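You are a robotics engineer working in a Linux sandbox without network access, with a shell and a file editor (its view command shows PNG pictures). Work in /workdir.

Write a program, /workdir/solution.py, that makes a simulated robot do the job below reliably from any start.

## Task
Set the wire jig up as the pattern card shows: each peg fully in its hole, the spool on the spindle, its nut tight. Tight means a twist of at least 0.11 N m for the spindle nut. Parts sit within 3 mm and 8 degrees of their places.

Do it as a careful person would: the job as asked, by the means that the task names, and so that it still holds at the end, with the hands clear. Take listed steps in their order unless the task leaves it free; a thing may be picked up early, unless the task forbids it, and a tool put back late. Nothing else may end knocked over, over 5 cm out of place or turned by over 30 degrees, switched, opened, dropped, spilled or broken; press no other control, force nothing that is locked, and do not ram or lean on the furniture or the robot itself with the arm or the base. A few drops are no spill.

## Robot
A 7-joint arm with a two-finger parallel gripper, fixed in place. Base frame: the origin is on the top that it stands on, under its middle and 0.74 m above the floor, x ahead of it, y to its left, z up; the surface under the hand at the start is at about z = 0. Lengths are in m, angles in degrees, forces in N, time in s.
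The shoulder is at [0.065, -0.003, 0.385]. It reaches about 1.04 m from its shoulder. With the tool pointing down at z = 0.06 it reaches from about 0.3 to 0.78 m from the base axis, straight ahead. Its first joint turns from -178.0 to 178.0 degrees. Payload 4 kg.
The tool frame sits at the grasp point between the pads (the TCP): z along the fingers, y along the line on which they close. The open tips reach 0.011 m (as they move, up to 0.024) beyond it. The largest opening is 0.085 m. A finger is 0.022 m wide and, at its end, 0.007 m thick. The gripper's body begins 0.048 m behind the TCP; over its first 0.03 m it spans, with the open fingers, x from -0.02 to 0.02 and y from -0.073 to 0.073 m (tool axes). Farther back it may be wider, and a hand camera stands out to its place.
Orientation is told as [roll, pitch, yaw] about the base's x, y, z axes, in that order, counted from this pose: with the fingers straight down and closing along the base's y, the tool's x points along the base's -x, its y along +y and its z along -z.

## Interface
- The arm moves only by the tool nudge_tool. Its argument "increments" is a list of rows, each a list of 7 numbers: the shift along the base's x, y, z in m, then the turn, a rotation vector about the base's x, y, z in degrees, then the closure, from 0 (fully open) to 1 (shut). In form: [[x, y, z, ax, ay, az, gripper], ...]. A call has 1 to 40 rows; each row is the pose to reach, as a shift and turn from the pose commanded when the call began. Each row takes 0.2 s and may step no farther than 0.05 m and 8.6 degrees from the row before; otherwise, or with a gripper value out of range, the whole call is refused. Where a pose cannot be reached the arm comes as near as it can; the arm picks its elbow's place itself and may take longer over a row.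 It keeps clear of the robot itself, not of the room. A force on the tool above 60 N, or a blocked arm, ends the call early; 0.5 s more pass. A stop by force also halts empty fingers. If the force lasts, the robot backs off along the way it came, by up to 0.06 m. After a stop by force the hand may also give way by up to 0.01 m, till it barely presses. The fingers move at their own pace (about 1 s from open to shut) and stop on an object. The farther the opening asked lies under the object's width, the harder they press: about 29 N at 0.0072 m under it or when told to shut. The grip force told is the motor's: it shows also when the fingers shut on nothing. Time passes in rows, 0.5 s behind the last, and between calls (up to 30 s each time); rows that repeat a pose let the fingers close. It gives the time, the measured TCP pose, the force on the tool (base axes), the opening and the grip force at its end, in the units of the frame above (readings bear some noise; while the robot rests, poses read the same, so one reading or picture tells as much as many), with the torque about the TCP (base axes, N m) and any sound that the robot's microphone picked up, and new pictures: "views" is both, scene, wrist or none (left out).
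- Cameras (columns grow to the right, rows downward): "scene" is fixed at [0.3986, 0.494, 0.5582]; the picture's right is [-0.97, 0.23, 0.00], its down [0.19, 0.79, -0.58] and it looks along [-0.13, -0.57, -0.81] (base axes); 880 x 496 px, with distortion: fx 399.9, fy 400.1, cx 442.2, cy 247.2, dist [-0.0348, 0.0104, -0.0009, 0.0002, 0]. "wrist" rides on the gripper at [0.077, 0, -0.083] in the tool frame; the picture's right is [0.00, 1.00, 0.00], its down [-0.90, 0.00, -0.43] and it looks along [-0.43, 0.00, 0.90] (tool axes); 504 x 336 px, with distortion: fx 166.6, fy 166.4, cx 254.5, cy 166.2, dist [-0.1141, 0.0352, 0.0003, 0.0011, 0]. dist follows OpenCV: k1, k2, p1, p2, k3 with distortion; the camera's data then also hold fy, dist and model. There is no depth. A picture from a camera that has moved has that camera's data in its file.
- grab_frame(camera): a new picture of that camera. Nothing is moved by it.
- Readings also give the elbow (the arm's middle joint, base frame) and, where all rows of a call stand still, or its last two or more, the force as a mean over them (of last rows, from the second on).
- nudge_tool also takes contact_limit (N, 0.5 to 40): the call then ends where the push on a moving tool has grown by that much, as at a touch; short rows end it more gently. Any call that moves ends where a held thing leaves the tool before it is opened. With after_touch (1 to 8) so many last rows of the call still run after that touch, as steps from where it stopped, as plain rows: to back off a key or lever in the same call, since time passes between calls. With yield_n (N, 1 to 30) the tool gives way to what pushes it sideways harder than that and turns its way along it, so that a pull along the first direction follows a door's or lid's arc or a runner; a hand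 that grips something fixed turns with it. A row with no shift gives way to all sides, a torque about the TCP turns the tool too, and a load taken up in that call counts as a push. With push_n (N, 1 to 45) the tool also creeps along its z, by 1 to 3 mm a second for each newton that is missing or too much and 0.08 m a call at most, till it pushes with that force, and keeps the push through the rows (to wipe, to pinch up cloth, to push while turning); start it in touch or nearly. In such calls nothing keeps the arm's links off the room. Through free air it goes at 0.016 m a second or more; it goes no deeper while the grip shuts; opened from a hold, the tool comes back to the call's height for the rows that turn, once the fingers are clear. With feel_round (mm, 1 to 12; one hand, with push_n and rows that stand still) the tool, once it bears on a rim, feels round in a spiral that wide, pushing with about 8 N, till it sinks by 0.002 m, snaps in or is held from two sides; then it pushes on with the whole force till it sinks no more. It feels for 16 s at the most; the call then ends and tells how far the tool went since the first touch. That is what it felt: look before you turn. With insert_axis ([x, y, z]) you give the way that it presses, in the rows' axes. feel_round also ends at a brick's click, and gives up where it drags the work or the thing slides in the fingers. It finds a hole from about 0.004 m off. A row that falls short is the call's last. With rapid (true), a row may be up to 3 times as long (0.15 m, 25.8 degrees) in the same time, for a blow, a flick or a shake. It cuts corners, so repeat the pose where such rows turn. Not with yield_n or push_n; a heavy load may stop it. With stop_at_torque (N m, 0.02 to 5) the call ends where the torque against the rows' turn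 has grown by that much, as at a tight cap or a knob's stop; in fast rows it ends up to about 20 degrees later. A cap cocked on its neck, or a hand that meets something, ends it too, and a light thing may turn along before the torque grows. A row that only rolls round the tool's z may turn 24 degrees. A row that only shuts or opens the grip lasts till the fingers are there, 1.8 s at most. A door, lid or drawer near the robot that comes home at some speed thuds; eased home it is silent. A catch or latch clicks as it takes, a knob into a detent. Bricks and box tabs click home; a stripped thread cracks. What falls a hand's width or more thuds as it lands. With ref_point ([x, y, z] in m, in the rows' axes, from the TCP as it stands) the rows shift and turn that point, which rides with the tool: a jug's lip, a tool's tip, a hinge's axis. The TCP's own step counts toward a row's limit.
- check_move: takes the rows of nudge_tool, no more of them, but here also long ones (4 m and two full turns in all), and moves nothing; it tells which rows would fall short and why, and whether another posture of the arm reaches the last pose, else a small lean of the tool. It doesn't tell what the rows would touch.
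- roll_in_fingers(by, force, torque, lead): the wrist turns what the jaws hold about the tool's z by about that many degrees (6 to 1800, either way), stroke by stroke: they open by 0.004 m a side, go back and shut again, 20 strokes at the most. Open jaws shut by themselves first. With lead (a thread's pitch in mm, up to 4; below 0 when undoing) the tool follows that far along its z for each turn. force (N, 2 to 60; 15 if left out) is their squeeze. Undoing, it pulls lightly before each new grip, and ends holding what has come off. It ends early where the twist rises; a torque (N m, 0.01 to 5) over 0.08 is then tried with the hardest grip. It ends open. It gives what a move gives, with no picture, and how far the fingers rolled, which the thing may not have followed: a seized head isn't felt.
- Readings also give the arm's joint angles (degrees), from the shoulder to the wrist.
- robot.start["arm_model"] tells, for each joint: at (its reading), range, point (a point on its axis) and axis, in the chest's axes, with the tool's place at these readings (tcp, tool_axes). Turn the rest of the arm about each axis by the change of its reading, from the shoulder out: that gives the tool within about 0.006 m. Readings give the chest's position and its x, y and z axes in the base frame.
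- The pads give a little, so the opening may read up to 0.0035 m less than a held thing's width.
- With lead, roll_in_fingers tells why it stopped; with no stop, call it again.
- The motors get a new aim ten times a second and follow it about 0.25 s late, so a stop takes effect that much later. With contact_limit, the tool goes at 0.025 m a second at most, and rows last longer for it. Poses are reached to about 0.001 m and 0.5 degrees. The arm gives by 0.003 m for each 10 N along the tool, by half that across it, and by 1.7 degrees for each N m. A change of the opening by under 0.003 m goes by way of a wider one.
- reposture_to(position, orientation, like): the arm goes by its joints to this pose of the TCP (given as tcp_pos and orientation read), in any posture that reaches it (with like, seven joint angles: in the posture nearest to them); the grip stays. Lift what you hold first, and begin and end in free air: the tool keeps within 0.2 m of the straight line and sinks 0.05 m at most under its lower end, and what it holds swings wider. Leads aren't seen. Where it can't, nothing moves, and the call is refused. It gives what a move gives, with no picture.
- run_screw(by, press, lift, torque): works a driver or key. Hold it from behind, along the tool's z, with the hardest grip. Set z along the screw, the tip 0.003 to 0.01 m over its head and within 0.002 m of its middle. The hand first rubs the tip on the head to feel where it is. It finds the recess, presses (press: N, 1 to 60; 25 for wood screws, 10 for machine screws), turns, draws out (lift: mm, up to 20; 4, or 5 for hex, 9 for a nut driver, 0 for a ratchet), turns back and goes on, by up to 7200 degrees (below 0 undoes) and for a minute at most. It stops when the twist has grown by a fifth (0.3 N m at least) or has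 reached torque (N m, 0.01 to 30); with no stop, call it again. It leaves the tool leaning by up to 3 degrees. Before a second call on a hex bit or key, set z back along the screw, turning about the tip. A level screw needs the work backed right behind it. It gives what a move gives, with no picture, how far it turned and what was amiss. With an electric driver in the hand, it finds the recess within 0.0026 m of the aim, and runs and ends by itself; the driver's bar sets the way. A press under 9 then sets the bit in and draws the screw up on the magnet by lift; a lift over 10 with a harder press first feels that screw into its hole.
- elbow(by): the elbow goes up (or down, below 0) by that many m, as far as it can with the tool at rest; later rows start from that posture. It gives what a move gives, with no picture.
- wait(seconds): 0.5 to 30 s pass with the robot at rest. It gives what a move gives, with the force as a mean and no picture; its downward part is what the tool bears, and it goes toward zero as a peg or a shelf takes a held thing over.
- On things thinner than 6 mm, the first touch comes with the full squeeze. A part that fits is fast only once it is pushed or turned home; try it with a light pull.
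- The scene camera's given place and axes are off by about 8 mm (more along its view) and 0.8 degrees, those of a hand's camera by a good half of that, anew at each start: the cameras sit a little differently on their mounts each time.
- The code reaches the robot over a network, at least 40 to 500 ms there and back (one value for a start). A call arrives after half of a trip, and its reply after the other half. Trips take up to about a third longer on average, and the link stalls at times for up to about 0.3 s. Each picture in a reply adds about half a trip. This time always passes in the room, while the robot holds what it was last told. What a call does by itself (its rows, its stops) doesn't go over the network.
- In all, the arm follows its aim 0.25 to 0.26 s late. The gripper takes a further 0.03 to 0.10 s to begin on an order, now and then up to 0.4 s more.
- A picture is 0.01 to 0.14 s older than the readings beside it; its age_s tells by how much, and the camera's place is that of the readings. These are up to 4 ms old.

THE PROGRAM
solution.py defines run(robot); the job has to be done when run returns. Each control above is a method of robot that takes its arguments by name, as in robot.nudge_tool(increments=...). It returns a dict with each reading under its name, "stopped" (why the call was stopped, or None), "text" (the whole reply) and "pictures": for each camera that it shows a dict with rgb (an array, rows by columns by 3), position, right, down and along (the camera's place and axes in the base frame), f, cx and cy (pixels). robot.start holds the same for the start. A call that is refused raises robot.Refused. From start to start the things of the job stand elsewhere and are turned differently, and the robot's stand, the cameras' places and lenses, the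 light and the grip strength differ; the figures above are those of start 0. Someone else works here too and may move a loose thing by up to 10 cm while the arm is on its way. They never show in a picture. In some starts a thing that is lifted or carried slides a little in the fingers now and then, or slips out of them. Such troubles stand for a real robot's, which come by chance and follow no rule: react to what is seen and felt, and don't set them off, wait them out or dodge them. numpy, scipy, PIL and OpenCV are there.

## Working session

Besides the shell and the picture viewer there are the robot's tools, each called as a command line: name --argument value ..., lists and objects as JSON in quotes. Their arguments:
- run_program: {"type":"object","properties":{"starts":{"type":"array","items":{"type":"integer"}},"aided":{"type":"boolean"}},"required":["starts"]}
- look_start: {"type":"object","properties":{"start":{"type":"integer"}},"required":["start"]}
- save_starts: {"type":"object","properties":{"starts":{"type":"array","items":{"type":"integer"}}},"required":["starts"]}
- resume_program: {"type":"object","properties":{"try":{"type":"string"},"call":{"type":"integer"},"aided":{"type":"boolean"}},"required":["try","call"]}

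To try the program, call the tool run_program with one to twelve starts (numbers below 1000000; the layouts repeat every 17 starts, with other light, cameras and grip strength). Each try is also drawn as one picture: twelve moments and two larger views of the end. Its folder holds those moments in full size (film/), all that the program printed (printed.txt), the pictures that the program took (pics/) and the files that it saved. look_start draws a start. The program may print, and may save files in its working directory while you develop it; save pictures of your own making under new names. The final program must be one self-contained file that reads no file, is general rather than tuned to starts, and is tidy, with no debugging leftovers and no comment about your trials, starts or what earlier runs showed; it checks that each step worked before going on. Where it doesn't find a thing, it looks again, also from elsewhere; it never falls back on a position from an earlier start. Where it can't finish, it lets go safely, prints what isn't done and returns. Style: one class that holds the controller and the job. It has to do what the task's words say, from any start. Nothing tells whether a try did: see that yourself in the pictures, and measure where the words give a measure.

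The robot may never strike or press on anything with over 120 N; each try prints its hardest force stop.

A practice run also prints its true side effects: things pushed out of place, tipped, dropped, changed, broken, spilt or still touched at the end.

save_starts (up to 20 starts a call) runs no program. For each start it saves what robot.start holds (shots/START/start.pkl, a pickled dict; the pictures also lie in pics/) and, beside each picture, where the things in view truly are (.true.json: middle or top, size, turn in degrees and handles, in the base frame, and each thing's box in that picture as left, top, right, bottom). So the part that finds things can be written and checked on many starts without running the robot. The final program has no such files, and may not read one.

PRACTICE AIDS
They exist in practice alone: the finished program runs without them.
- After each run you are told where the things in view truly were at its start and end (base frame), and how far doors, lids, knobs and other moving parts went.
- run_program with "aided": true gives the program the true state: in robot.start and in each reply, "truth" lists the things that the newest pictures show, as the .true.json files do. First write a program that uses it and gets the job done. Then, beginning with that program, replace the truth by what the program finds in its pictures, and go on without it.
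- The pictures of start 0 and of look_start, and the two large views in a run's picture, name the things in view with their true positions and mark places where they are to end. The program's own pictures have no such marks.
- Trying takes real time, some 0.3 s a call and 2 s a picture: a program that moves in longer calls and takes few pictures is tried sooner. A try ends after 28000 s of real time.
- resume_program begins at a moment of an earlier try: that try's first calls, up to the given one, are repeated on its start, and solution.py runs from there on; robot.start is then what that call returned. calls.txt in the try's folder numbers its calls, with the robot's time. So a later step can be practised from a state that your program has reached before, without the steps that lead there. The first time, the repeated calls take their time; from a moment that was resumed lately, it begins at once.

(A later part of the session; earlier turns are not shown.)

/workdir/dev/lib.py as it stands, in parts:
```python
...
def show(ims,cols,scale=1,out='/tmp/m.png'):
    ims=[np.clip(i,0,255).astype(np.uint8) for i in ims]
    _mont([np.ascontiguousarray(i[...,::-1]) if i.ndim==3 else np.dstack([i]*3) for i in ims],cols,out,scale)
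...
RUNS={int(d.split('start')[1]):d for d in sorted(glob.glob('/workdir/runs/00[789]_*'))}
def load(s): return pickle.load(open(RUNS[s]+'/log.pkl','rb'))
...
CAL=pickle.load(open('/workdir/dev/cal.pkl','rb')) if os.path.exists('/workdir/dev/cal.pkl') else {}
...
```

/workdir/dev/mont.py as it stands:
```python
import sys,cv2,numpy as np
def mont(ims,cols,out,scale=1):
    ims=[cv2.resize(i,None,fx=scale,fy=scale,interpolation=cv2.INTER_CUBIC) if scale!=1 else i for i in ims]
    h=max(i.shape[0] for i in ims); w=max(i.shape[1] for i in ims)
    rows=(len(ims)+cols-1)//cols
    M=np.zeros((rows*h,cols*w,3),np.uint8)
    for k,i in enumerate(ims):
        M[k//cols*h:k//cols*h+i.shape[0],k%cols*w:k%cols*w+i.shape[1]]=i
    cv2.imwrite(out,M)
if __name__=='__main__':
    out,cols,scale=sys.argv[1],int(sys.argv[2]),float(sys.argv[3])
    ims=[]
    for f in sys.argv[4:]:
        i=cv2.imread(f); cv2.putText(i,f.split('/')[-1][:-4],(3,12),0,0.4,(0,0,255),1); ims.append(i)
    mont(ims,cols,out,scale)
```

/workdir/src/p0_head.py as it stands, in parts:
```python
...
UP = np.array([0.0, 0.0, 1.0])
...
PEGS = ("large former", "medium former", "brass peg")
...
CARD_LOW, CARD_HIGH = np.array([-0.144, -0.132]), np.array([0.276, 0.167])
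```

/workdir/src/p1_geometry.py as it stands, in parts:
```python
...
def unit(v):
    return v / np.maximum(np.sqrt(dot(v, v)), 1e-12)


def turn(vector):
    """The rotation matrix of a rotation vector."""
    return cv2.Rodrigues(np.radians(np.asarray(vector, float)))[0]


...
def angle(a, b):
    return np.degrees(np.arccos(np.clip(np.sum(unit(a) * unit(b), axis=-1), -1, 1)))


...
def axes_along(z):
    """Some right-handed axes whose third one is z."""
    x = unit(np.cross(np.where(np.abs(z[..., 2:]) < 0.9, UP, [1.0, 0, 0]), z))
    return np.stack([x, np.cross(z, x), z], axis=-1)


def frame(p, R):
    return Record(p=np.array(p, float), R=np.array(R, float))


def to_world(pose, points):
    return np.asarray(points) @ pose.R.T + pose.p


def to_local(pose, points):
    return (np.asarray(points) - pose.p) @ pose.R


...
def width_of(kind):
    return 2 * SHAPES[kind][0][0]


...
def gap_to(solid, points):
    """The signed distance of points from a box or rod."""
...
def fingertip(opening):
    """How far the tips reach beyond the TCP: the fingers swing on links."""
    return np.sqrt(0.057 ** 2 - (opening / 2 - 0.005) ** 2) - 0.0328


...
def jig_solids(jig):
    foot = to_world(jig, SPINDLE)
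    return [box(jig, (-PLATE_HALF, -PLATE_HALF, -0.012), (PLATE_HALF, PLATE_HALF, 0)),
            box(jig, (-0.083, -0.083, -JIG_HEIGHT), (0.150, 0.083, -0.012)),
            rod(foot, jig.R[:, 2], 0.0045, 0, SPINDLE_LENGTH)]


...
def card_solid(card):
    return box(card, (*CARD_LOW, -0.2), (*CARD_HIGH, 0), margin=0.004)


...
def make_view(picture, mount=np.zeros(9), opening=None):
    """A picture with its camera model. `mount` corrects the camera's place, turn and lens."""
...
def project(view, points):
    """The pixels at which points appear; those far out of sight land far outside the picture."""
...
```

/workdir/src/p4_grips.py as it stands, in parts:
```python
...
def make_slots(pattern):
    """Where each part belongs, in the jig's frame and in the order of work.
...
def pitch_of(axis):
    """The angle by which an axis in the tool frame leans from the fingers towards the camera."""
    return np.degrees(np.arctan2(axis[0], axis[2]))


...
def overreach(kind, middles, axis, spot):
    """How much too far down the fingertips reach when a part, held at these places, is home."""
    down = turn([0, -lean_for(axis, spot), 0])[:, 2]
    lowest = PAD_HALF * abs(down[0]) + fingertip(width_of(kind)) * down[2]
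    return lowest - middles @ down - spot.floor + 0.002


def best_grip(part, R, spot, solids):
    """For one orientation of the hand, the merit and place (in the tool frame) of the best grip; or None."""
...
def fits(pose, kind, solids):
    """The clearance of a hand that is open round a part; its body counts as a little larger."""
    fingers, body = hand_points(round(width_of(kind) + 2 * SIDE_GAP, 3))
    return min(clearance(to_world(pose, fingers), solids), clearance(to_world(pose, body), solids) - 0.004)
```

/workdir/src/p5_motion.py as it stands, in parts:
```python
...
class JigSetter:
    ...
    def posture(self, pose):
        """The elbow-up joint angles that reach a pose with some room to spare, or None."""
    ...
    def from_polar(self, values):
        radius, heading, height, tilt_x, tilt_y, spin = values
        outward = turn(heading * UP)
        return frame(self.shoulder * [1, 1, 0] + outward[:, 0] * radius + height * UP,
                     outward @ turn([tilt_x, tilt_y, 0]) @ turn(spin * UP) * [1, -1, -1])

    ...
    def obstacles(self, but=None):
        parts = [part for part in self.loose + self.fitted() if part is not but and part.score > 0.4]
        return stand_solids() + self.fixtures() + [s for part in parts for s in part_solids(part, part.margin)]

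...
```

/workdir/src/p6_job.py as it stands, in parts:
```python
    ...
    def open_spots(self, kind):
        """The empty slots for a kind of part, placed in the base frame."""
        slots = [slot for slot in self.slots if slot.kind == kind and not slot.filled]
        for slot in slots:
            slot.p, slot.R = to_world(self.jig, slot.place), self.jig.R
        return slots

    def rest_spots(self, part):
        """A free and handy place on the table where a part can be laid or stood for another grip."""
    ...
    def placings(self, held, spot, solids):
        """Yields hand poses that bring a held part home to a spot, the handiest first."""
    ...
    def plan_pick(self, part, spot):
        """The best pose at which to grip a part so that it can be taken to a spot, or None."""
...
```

```bash
cd /workdir && python - <<'E'
exec(open('/workdir/dev/lib.py').read())
R=sum([pickle.load(open(f,'rb')) for f in ('/tmp/f1.pkl','/tmp/f2.pkl')],[])
out={}
for s in RUNS:
    st=load(s)['start']; st={k:v for k,v in st.items() if k!='pictures'}
    out[s]=dict(start=st,parts=[r['part'] for r in R if r['s']==s])
pickle.dump(out,open('dev/parts.pkl','wb'))
E
cat > dev/t_plan.py <<'E'
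exec(open('/workdir/dev/lib.py').read())
A=pickle.load(open('/workdir/dev/parts.pkl','rb'))
PAT={(1,2):PEGS[0],(5,2):PEGS[0],(1,5):PEGS[1],(5,5):PEGS[1],(2,0):PEGS[2],(4,0):PEGS[2],(3,2):PEGS[2],(3,4):PEGS[2],(3,6):PEGS[2]}
for s in [int(a) for a in sys.argv[1:]]:
    J=JigSetter(Record(start=A[s]['start'])); c=CAL[s]; J.board,J.card,J.jig=c['board'],c['card'],c['jig']; J.loose=A[s]['parts']; J.slots=make_slots(PAT)
    J.aim=J.from_polar([.5,0,.2,0,0,0]); out=[]
    for part in J.loose:
        t0=time.time()
        for sl in J.slots: sl.filled=sl.kind in PEGS or (sl.kind=='spool' and part.kind=='nut')
        sl=[x for x in J.slots if x.kind==part.kind][0]; sl.filled=False
        for spot in J.open_spots(part.kind)+J.rest_spots(part)[:1 if part.kind in PEGS else 2]:
            pose=J.plan_pick(part,spot)
            if pose: break
        tilt=angle(part.axis,-UP)
        if not pose: out.append('\n   NONE %s %.0f %s'%(part.kind,tilt,to_local(J.board,part.p))); continue
        h=to_local(pose,part.p); ax=part.axis@pose.R; tip=fingertip(width_of(part.kind))
        if tilt>3 or abs(pitch_of(ax))>1 or not spot.name:
          out.append('\n   %s t%.0f -> %s pitch %.0f tilt %.0f roll %.0f c(%.0f,%.0f) short %.1f room %.1f %.1fs'%(part.kind,tilt,'slot' if spot.name else 'lie' if spot.lying else 'stand',pitch_of(ax),angle(pose.R[:,2],-UP),90-angle(pose.R[:,1],UP),h[0]*1e3,(h[2]-tip)*1e3,1e3*overreach(part.kind,h,ax,spot),1e3*fits(pose,part.kind,J.obstacles(but=part)),time.time()-t0))
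        else: out.append('%s(%.0f,%.0f)%.1fs'%(part.kind[0],h[0]*1e3,(h[2]-tip)*1e3,time.time()-t0))
    print(s,s%17,*sorted(out,key=lambda o:o[0]=='\n'))
E
export OMP_NUM_THREADS=1; time (python dev/t_plan.py 18 20 34 36 38 39 40 41 > /tmp/a & python dev/t_plan.py 42 43 44 45 46 47 48 49 50 >/tmp/b; wait; cat /tmp/a /tmp/b)
```

```text
18 1 b(0,-8)1.2s m(0,-8)1.0s b(0,-8)1.0s b(3,-8)1.2s b(-8,-8)1.2s s(0,-8)1.0s n(0,-4)0.8s b(9,-8)1.0s l(0,-8)1.0s l(0,-8)0.7s 
   medium former t0 -> slot pitch -10 tilt 10 roll 0 c(0,-7) short 0.8 room 12.9 0.8s
20 3 m(0,-8)0.9s b(0,-8)1.2s s(0,-8)1.3s b(0,-8)1.2s b(0,-8)1.6s l(0,-8)1.2s m(0,-8)1.2s 
   nut t0 -> stand pitch 20 tilt 20 roll 0 c(8,-4) short -2.2 room 5.1 1.2s 
   brass peg t0 -> slot pitch -10 tilt 10 roll 0 c(0,-7) short 0.8 room 12.5 1.5s 
   large former t180 -> lie pitch 130 tilt 50 roll 0 c(-4,-3) short -0.1 room 2.7 4.2s 
   brass peg t0 -> slot pitch -10 tilt 10 roll 0 c(0,-7) short 0.8 room 7.3 2.2s
34 0 b(0,-8)1.1s b(0,-8)1.1s l(0,-8)1.1s m(0,-8)1.0s b(8,-8)1.1s b(0,-8)1.4s n(0,-4)0.6s 
   brass peg t9 -> slot pitch -0 tilt 9 roll -0 c(0,-7) short -1.0 room 2.1 1.3s 
   large former t180 -> lie pitch 130 tilt 50 roll 0 c(-4,-3) short -0.1 room 3.4 4.6s 
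   spool t0 -> slot pitch 20 tilt 20 roll 0 c(7,-8) short -0.1 room 4.4 1.2s 
   medium former t0 -> slot pitch -10 tilt 10 roll 0 c(-2,-7) short 0.5 room 6.3 1.3s
36 2 s(0,-8)0.9s m(0,-8)0.9s l(0,-8)1.1s b(-2,-8)1.3s b(0,-8)1.1s b(-6,-8)1.4s b(-0,-8)1.2s 
   brass peg t93 -> lie pitch 90 tilt 3 roll 0 c(-0,-2) short -2.0 room 2.7 1.5s 
   medium former t102 -> lie pitch -110 tilt 16 roll -15 c(-4,-3) short -2.8 room 1.4 1.4s 
   nut t0 -> stand pitch 20 tilt 20 roll 0 c(8,-4) short -2.2 room 5.1 1.1s 
   large former t34 -> slot pitch -0 tilt 34 roll -0 c(3,-8) short 0.0 room 3.2 3.7s
38 4 b(0,-8)1.1s m(5,-8)1.1s b(6,-8)1.2s b(0,-8)1.2s l(0,-8)1.2s b(0,-8)1.4s 
   brass peg t0 -> slot pitch -10 tilt 10 roll 0 c(-3,-7) short 0.3 room 6.1 1.1s 
   large former t0 -> slot pitch -20 tilt 20 roll 0 c(-7,-7) short -0.1 room 14.0 1.1s 
   spool t4 -> slot pitch 0 tilt 4 roll -1 c(0,-8) short -1.0 room 5.7 1.2s 
   medium former t0 -> slot pitch -10 tilt 10 roll 0 c(0,-7) short 0.8 room 6.7 1.2s
39 5 b(2,-8)1.1s n(0,-4)0.6s m(0,-8)1.0s m(0,-8)1.1s s(0,-8)0.9s 
   brass peg t0 -> slot pitch -10 tilt 10 roll 0 c(-3,-7) short 0.3 room 6.1 2.1s 
   large former t39 -> slot pitch -40 tilt 1 roll -0 c(-1,-6) short 3.0 room 1.8 3.4s 
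   brass peg t0 -> slot pitch -10 tilt 10 roll 0 c(0,-7) short 0.8 room 12.5 0.9s 
   brass peg t4 -> slot pitch 0 tilt 4 roll 2 c(-3,-7) short -1.0 room 2.2 1.7s 
   NONE brass peg 90 [-0.273  0.12   0.006] 
   large former t0 -> slot pitch -20 tilt 20 roll 0 c(-7,-7) short -0.1 room 14.0 1.0s
40 6 m(0,-8)1.2s b(-4,-8)2.1s b(1,-8)2.4s l(0,-8)1.1s b(0,-8)2.2s m(0,-8)0.9s b(0,-8)1.4s l(0,-8)1.2s b(-5,-8)1.8s 
   nut t0 -> stand pitch 30 tilt 30 roll 0 c(8,-4) short -2.0 room 4.8 1.5s 
   spool t0 -> slot pitch 30 tilt 30 roll 0 c(6,-7) short -0.4 room 4.5 1.9s
41 7 m(0,-8)1.2s b(0,-8)0.9s b(9,-8)1.3s l(0,-8)1.3s b(0,-8)1.2s b(0,-8)1.0s l(0,-8)1.2s n(0,-4)0.6s 
   medium former t3 -> slot pitch 0 tilt 3 roll 2 c(0,-7) short -1.0 room 3.2 1.3s 
   brass peg t90 -> lie pitch 90 tilt 0 roll 0 c(-7,-3) short -1.0 room 2.7 2.7s 
   spool t0 -> slot pitch -30 tilt 30 roll 0 c(-6,-7) short -0.4 room 4.5 1.4s
42 8 m(0,-8)0.7s b(2,-8)1.8s l(0,-8)0.9s m(0,-8)0.9s 
   nut t90 -> lie pitch 90 tilt 0 roll 0 c(-0,-6) short -4.5 room 7.4 1.4s 
   brass peg t6 -> slot pitch -0 tilt 6 roll 0 c(0,-7) short -1.0 room 3.1 1.4s 
   brass peg t64 -> slot pitch 30 tilt 34 roll 0 c(-5,-2) short 1.7 room 1.1 4.8s 
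   large former t180 -> lie pitch 125 tilt 55 roll 0 c(-4,-4) short -0.1 room 1.0 1.9s 
   NONE brass peg 90 [-0.181  0.117  0.006] 
   spool t0 -> slot pitch 10 tilt 10 roll 0 c(5,-8) short -0.1 room 4.4 2.4s 
   brass peg t0 -> slot pitch -10 tilt 10 roll 0 c(0,-7) short 0.8 room 12.5 1.0s
43 9 b(0,-8)1.0s m(0,-8)0.8s b(5,-8)1.2s l(0,-8)1.0s b(8,-8)1.1s m(0,-8)0.9s b(-6,-8)1.1s 
   large former t180 -> lie pitch -140 tilt 40 roll 0 c(2,-3) short -0.1 room 2.7 2.7s 
   brass peg t0 -> slot pitch -10 tilt 10 roll 0 c(0,-7) short 0.8 room 12.5 1.0s 
   nut t0 -> stand pitch 20 tilt 20 roll 0 c(8,-4) short -2.2 room 5.1 1.7s
44 10 b(-5,-8)1.4s b(0,-5)1.0s s(0,-8)1.2s b(-4,-8)1.4s b(0,-8)1.2s b(-4,-8)1.4s m(0,-8)1.0s 
   large former t0 -> slot pitch -10 tilt 10 roll 0 c(0,-7) short 0.8 room 9.2 1.1s 
   large former t180 -> lie pitch 130 tilt 50 roll 0 c(-4,-3) short -0.1 room 3.4 1.8s 
   medium former t0 -> slot pitch -10 tilt 10 roll 0 c(0,-7) short 0.8 room 12.9 1.0s 
   nut t0 -> stand pitch 30 tilt 30 roll 0 c(8,-4) short -2.0 room 4.8 1.8s
45 11 b(0,-8)1.0s n(0,-4)0.5s l(0,-8)1.2s b(0,-8)2.1s 
   large former t0 -> slot pitch -10 tilt 10 roll 0 c(0,-7) short 0.8 room 13.2 0.9s 
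   brass peg t58 -> slot pitch 30 tilt 28 roll 0 c(-4,-3) short 2.1 room 1.1 6.1s 
   brass peg t90 -> lie pitch -90 tilt 0 roll -0 c(0,-2) short -2.0 room 4.3 1.0s 
   NONE medium former 90 [-0.278  0.169  0.01 ] 
   brass peg t4 -> slot pitch -0 tilt 4 roll -2 c(0,-7) short -1.0 room 2.2 1.2s 
   medium former t90 -> lie pitch -110 tilt 20 roll -0 c(-2,-4) short -1.2 room 3.8 1.2s 
   spool t0 -> slot pitch 10 tilt 10 roll 0 c(5,-8) short -0.1 room 4.4 1.2s
46 12 b(0,-8)0.9s l(0,-8)0.9s b(0,-8)1.4s n(0,-4)0.6s b(-4,-8)1.1s l(0,-8)1.1s m(0,-8)1.0s m(-1,-8)1.3s b(0,-8)1.1s 
   brass peg t90 -> lie pitch -90 tilt 0 roll -0 c(0,-2) short -2.0 room 4.3 3.3s 
   spool t2 -> slot pitch -10 tilt 12 roll -1 c(-5,-8) short -0.1 room 3.9 1.1s
47 13 b(-3,-8)1.4s b(0,-8)1.3s b(0,-8)1.1s 
   large former t5 -> slot pitch 0 tilt 5 roll 5 c(-0,-7) short -1.0 room 3.8 1.3s 
   large former t9 -> slot pitch 0 tilt 9 roll -9 c(0,-7) short -1.0 room 5.1 1.4s 
   brass peg t1 -> slot pitch -20 tilt 21 roll 1 c(-7,-7) short -0.1 room 11.0 1.1s 
   brass peg t90 -> lie pitch -90 tilt 0 roll -0 c(0,-2) short -2.0 room 4.3 1.6s 
   spool t17 -> slot pitch 20 tilt 4 roll -3 c(7,-8) short -0.1 room 11.6 1.4s 
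   medium former t49 -> slot pitch 20 tilt 29 roll 0 c(-4,-6) short 2.8 room 1.7 2.2s 
   medium former t4 -> slot pitch -10 tilt 14 roll 1 c(0,-7) short 0.8 room 10.5 1.2s 
   nut t0 -> stand pitch 10 tilt 10 roll 0 c(-0,-4) short -1.2 room 4.0 1.4s
48 14 l(0,-8)1.6s m(0,-8)0.8s b(-0,-8)2.5s b(0,-8)1.3s s(0,-8)1.2s 
   large former t180 -> lie pitch 125 tilt 55 roll 0 c(-4,-4) short -0.1 room 2.6 1.2s 
   medium former t0 -> slot pitch -10 tilt 10 roll -0 c(0,-7) short 0.8 room 6.8 1.2s 
   brass peg t1 -> slot pitch -10 tilt 9 roll -0 c(-0,-7) short 0.8 room 11.0 1.2s 
   nut t1 -> stand pitch 10 tilt 9 roll -1 c(3,-4) short -1.7 room 2.9 1.5s 
   brass peg t0 -> slot pitch -10 tilt 10 roll 0 c(0,-7) short 0.8 room 9.8 2.0s 
   brass peg t90 -> lie pitch -110 tilt 20 roll -0 c(-5,-2) short -0.1 room 2.4 1.2s
49 15 b(0,-8)1.3s b(0,-8)2.2s n(0,-4)0.6s m(0,-8)0.8s b(0,-7)1.7s b(0,-5)1.6s 
   brass peg t4 -> slot pitch -0 tilt 4 roll 3 c(0,-7) short -1.0 room 2.4 1.4s 
   spool t0 -> slot pitch 10 tilt 10 roll 0 c(5,-8) short -0.1 room 4.4 1.5s 
   medium former t180 -> lie pitch 130 tilt 50 roll 0 c(-1,0) short -0.3 room 2.8 1.9s 
   large former t0 -> slot pitch -10 tilt 10 roll 0 c(0,-7) short 0.8 room 8.3 0.9s 
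   large former t0 -> slot pitch -10 tilt 10 roll 0 c(0,-7) short 0.8 room 7.5 1.1s
50 16 m(0,-8)0.8s b(-3,-8)0.9s b(0,-8)1.1s n(0,-4)0.6s b(0,-8)1.0s l(0,-8)1.2s b(0,-8)0.7s m(0,-8)0.9s 
   brass peg t90 -> lie pitch 90 tilt 0 roll 0 c(-0,-2) short -2.0 room 4.3 1.7s 
   large former t90 -> slot pitch -50 tilt 40 roll -0 c(-1,-5) short 2.9 room 3.2 2.0s 
   spool t18 -> slot pitch -40 tilt 31 roll 13 c(-5,-6) short -0.5 room 5.0 2.6s
real	2m17.681s
user	4m14.233s
sys	0m0.308s
```

```bash
cd /workdir && cat > /tmp/d.py <<'E'
exec(open('/workdir/dev/t_plan.py').read().split('for s in [int')[0])
for s in (46,39):
    J=JigSetter(Record(start=A[s]['start'])); c=CAL[s]; J.board,J.card,J.jig=c['board'],c['card'],c['jig']; J.loose=A[s]['parts']; J.slots=make_slots(PAT)
    J.aim=J.from_polar([.5,0,.2,0,0,0])
    part=[p for p in J.loose if 80<angle(p.axis,-UP)<100][0]; print(part, to_local(J.board,part.p), part.axis@J.board.R,'card',to_local(J.board,J.card.p))
    spot=J.open_spots(part.kind)[0]; solids=J.obstacles(but=part)
    for pitch in (40,45,50,55,-40,-45,-50,-55,90,-90,110,-110):
      if abs(pitch)>80: spot=J.rest_spots(part)[0]
      for roll in (0,90,180,270):
        R = axes_along(part.axis) @ turn(roll * UP) @ turn([0, -pitch, 0])
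        if angle(R[:,2],-UP)>62: continue
        g=best_grip(part,R,spot,[x for x in solids if gap_to(x,part.p)<.06])
        print(pitch,roll,bool(J.posture(frame(part.p,R))),g,g and fits(frame(part.p-R@g[1],R),part.kind,solids),g and bool(next(J.placings(Record(kind=part.kind,p=g[1],axis=part.axis@R),spot,solids),None)))
E
python /tmp/d.py
```

```text
namespace(kind='brass peg', p=array([0.486, 0.111, 0.006]), axis=array([-0.34,  0.94,  0.  ]), margin=0.0015, score=np.float64(1.0243674230575561)) [-0.124 -0.125  0.006] [-0.34  0.94  0.  ] card [-0.086  0.22   0.118]
40 90 True (np.float64(8.149930321948316), array([-0.004,  0.   ,  0.026])) -0.001054580312110851 True
45 90 True (np.float64(7.909281681192502), array([-0.003,  0.   ,  0.026])) -0.001179993556319953 True
50 90 True (np.float64(7.90462368706191), array([-0.002,  0.   ,  0.026])) 0.0008423082835767657 True
55 90 True (np.float64(7.980831178926984), array([-0.001,  0.   ,  0.026])) 0.0002980832571442319 True
-40 270 True (np.float64(8.149930321948343), array([0.004, 0.   , 0.026])) -0.0010545803121108604 True
-45 270 True (np.float64(7.909281681192521), array([0.003, 0.   , 0.026])) -0.0011799935563199253 True
-50 270 True (np.float64(7.9046236870619255), array([0.002, 0.   , 0.026])) 0.0008423082835767866 True
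-55 270 True (np.float64(7.980831178926997), array([0.001, 0.   , 0.026])) 0.0002980832571442102 True
90 90 True (np.float64(20.200000759959224), array([0.   , 0.   , 0.022])) 0.004307896512026482 True
-90 270 True (np.float64(20.200000759959224), array([0.   , 0.   , 0.022])) 0.004307896512026479 True
110 90 True (np.float64(10.940633791912497), array([0.005, 0.   , 0.022])) 0.002357821978791183 True
-110 270 True (np.float64(10.940633791912497), array([-0.005,  0.   ,  0.022])) 0.0023578219787911726 True
namespace(kind='brass peg', p=array([0.791, 0.289, 0.006]), axis=array([-0.711,  0.703,  0.   ]), margin=0.0015, score=np.float64(1.0521374917030335)) [-0.273  0.12   0.006] [ 0.005 -1.     0.   ] card [-0.028  0.23   0.117]
40 90 False (np.float64(8.14993032194832), array([-0.004,  0.   ,  0.026])) -0.010302028109551272 True
45 90 False (np.float64(7.909281681192502), array([-0.003,  0.   ,  0.026])) 0.0019750750244383226 True
50 90 False (np.float64(7.90462368706191), array([-0.002,  0.   ,  0.026])) 0.001982862811152706 True
55 90 False (np.float64(7.980831178926984), array([-0.001,  0.   ,  0.026])) 0.0021547537823234653 True
-40 270 False (np.float64(8.149930321948347), array([0.004, 0.   , 0.026])) -0.010302028109551383 True
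-45 270 False (np.float64(7.909281681192523), array([0.003, 0.   , 0.026])) 0.00197507502443834 True
-50 270 False (np.float64(7.904623687061927), array([0.002, 0.   , 0.026])) 0.0019828628111527163 True
-55 270 False (np.float64(7.980831178926997), array([0.001, 0.   , 0.026])) 0.002154753782323479 True
90 90 False (np.float64(20.200000759959224), array([0.   , 0.   , 0.022])) 0.004307896512026486 True
-90 270 False (np.float64(20.200000759959224), array([0.   , 0.   , 0.022])) 0.004307896512026486 True
110 90 False (np.float64(10.940633791912497), array([0.005, 0.   , 0.022])) 0.0023578219787911865 True
-110 270 False (np.float64(10.940633791912497), array([-0.005,  0.   ,  0.022])) 0.0023578219787911726 True
```

```bash
cd /workdir && cat > /tmp/d.py <<'E'
exec(open('/workdir/dev/t_plan.py').read().split('for s in [int')[0])
for s in RUNS:
    J=JigSetter(Record(start=A[s]['start'])); c=CAL[s]; J.board,J.card,J.jig=c['board'],c['card'],c['jig']; J.loose=A[s]['parts']; J.slots=make_slots(PAT)
    for part in [p for p in J.loose if 55<angle(p.axis,-UP)<110]:
        out=unit((part.p-J.shoulder)*[1,1,0])
        near=sorted([(round(1000*np.linalg.norm(p.p-part.p)),p.kind[0],tuple(np.round(1000*(p.p-part.p)@J.board.R)[:2].astype(int).tolist())) for p in J.loose if p is not part])[:2]
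        print(s,s%17,part.kind,'at',to_local(J.board,part.p),'axis',part.axis@J.board.R,'r %.2f'%np.linalg.norm((part.p-J.shoulder)[:2]),'out',(out@J.board.R)[:2],'card gap %.3f'%gap_to(card_solid(J.card),part.p),'jig %.3f'%gap_to(jig_solids(J.jig)[1],part.p),near)
E
python /tmp/d.py
```

```text
36 2 brass peg at [-0.027  0.13   0.005] axis [ 0.147 -0.988  0.056] r 0.50 out [-0.757  0.654] card gap 0.040 jig 0.078 [(154, 'b', (151, -20)), (249, 'b', (-248, -10))]
36 2 medium former at [-0.301  0.063  0.01 ] axis [ 0.978 -0.02   0.208] r 0.70 out [-0.93   0.368] card gap 0.117 jig 0.209 [(48, 'b', (13, -40)), (64, 'b', (26, 57))]
39 5 brass peg at [-0.273  0.12   0.006] axis [ 0.005 -1.     0.   ] r 0.79 out [-0.917  0.398] card gap 0.115 jig 0.194 [(100, 'l', (24, -95)), (154, 'l', (-55, -143))]
41 7 brass peg at [-0.238 -0.124  0.006] axis [-0.25   0.968  0.   ] r 0.33 out [0.944 0.331] card gap 0.299 jig 0.161 [(22, 'b', (-4, -15)), (46, 'l', (43, 7))]
42 8 nut at [0.247 0.118 0.013] axis [-0.053 -0.999  0.   ] r 0.29 out [-0.469  0.883] card gap 0.030 jig 0.138 [(131, 's', (-118, -54)), (235, 'm', (-224, -66))]
42 8 brass peg at [-0.248  0.03   0.023] axis [-0.055 -0.897 -0.439] r 0.65 out [-0.967  0.255] card gap 0.123 jig 0.232 [(64, 'm', (0, 63)), (103, 'l', (-94, 40))]
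42 8 brass peg at [-0.181  0.117  0.006] axis [ 0.889 -0.457  0.   ] r 0.62 out [-0.912  0.41 ] card gap 0.015 jig 0.236 [(76, 'm', (-67, -23)), (111, 'b', (-67, -87))]
45 11 brass peg at [-0.142  0.029  0.024] axis [-0.071 -0.843 -0.533] r 0.59 out [-0.973 -0.23 ] card gap 0.110 jig 0.093 [(72, 'b', (-27, -66)), (86, 'b', (5, 85))]
45 11 brass peg at [-0.293  0.126  0.006] axis [ 0.084 -0.996  0.   ] r 0.72 out [-0.999 -0.053] card gap 0.085 jig 0.268 [(46, 'm', (14, 44)), (157, 'b', (156, -11))]
45 11 medium former at [-0.278  0.169  0.01 ] axis [-0.647  0.763  0.   ] r 0.71 out [-1.     0.007] card gap 0.069 jig 0.270 [(46, 'b', (-14, -44)), (152, 'b', (141, -55))]
45 11 medium former at [-0.355 -0.034  0.01 ] axis [ 0.999 -0.042  0.   ] r 0.81 out [-0.97  -0.245] card gap 0.224 jig 0.271 [(151, 'l', (93, -118)), (159, 'l', (147, -55))]
46 12 brass peg at [-0.124 -0.125  0.006] axis [-0.34  0.94  0.  ] r 0.44 out [0.968 0.253] card gap 0.279 jig 0.059 [(48, 'b', (43, -13)), (92, 'b', (-91, -3))]
47 13 brass peg at [-0.25  -0.127  0.006] axis [0.005 1.    0.   ] r 0.70 out [-0.999 -0.048] card gap 0.348 jig 0.173 [(63, 'b', (-37, 44)), (85, 'l', (55, 59))]
48 14 brass peg at [-0.325  0.017  0.006] axis [ 0.991 -0.136  0.   ] r 0.73 out [-0.963 -0.269] card gap 0.223 jig 0.249 [(54, 'b', (-7, -52)), (118, 'l', (57, 103))]
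50 16 brass peg at [-0.32   0.002  0.006] axis [0.999 0.042 0.   ] r 0.33 out [0.695 0.719] card gap 0.152 jig 0.237 [(37, 'b', (-34, 2)), (74, 'm', (4, -72))]
50 16 large former at [-0.173 -0.141  0.014] axis [0.008 1.    0.   ] r 0.39 out [0.97  0.243] card gap 0.268 jig 0.106 [(63, 'm', (62, -9)), (148, 'b', (148, 3))]
```

```bash
cd /workdir && cat > /tmp/d.py <<'E'
exec(open('/workdir/dev/lib.py').read())
S=pickle.load(open('/workdir/dev/sets.pkl','rb')); ims=[]
for x in S:
    c=CAL[x['s']]; l=to_local(c['board'],x['t']['centre'])
    if (x['s']==42 and np.hypot(l[0]+.181,l[1]-.117)<.02) or (x['s']==45 and np.hypot(l[0]+.278,l[1]-.169)<.02):
        k=c['card']; print(to_local(c['board'],to_world(k,[[*CARD_LOW,0],[CARD_HIGH[0],CARD_LOW[1],0]])))
        for p,w in x['pics']:
            v=make_view(p,c['mount'],w); im=np.ascontiguousarray(v.rgb.astype(np.uint8))
            pts=np.vstack([np.linspace([*CARD_LOW,0],[CARD_HIGH[0],CARD_LOW[1],0],60),np.linspace([*CARD_LOW,0],[CARD_LOW[0],CARD_HIGH[1],0],60)])
            for u in project(v,to_world(k,pts)): cv2.circle(im,tuple(np.int32(np.round(u)).tolist()),1,(255,0,255),-1)
            ims.append(im)
show(ims,3)
E
python /tmp/d.py
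```

```text
[[-0.182  0.132  0.003]
 [ 0.238  0.144  0.001]]
[[-0.208  0.135  0.003]
 [ 0.212  0.148  0.003]]
```

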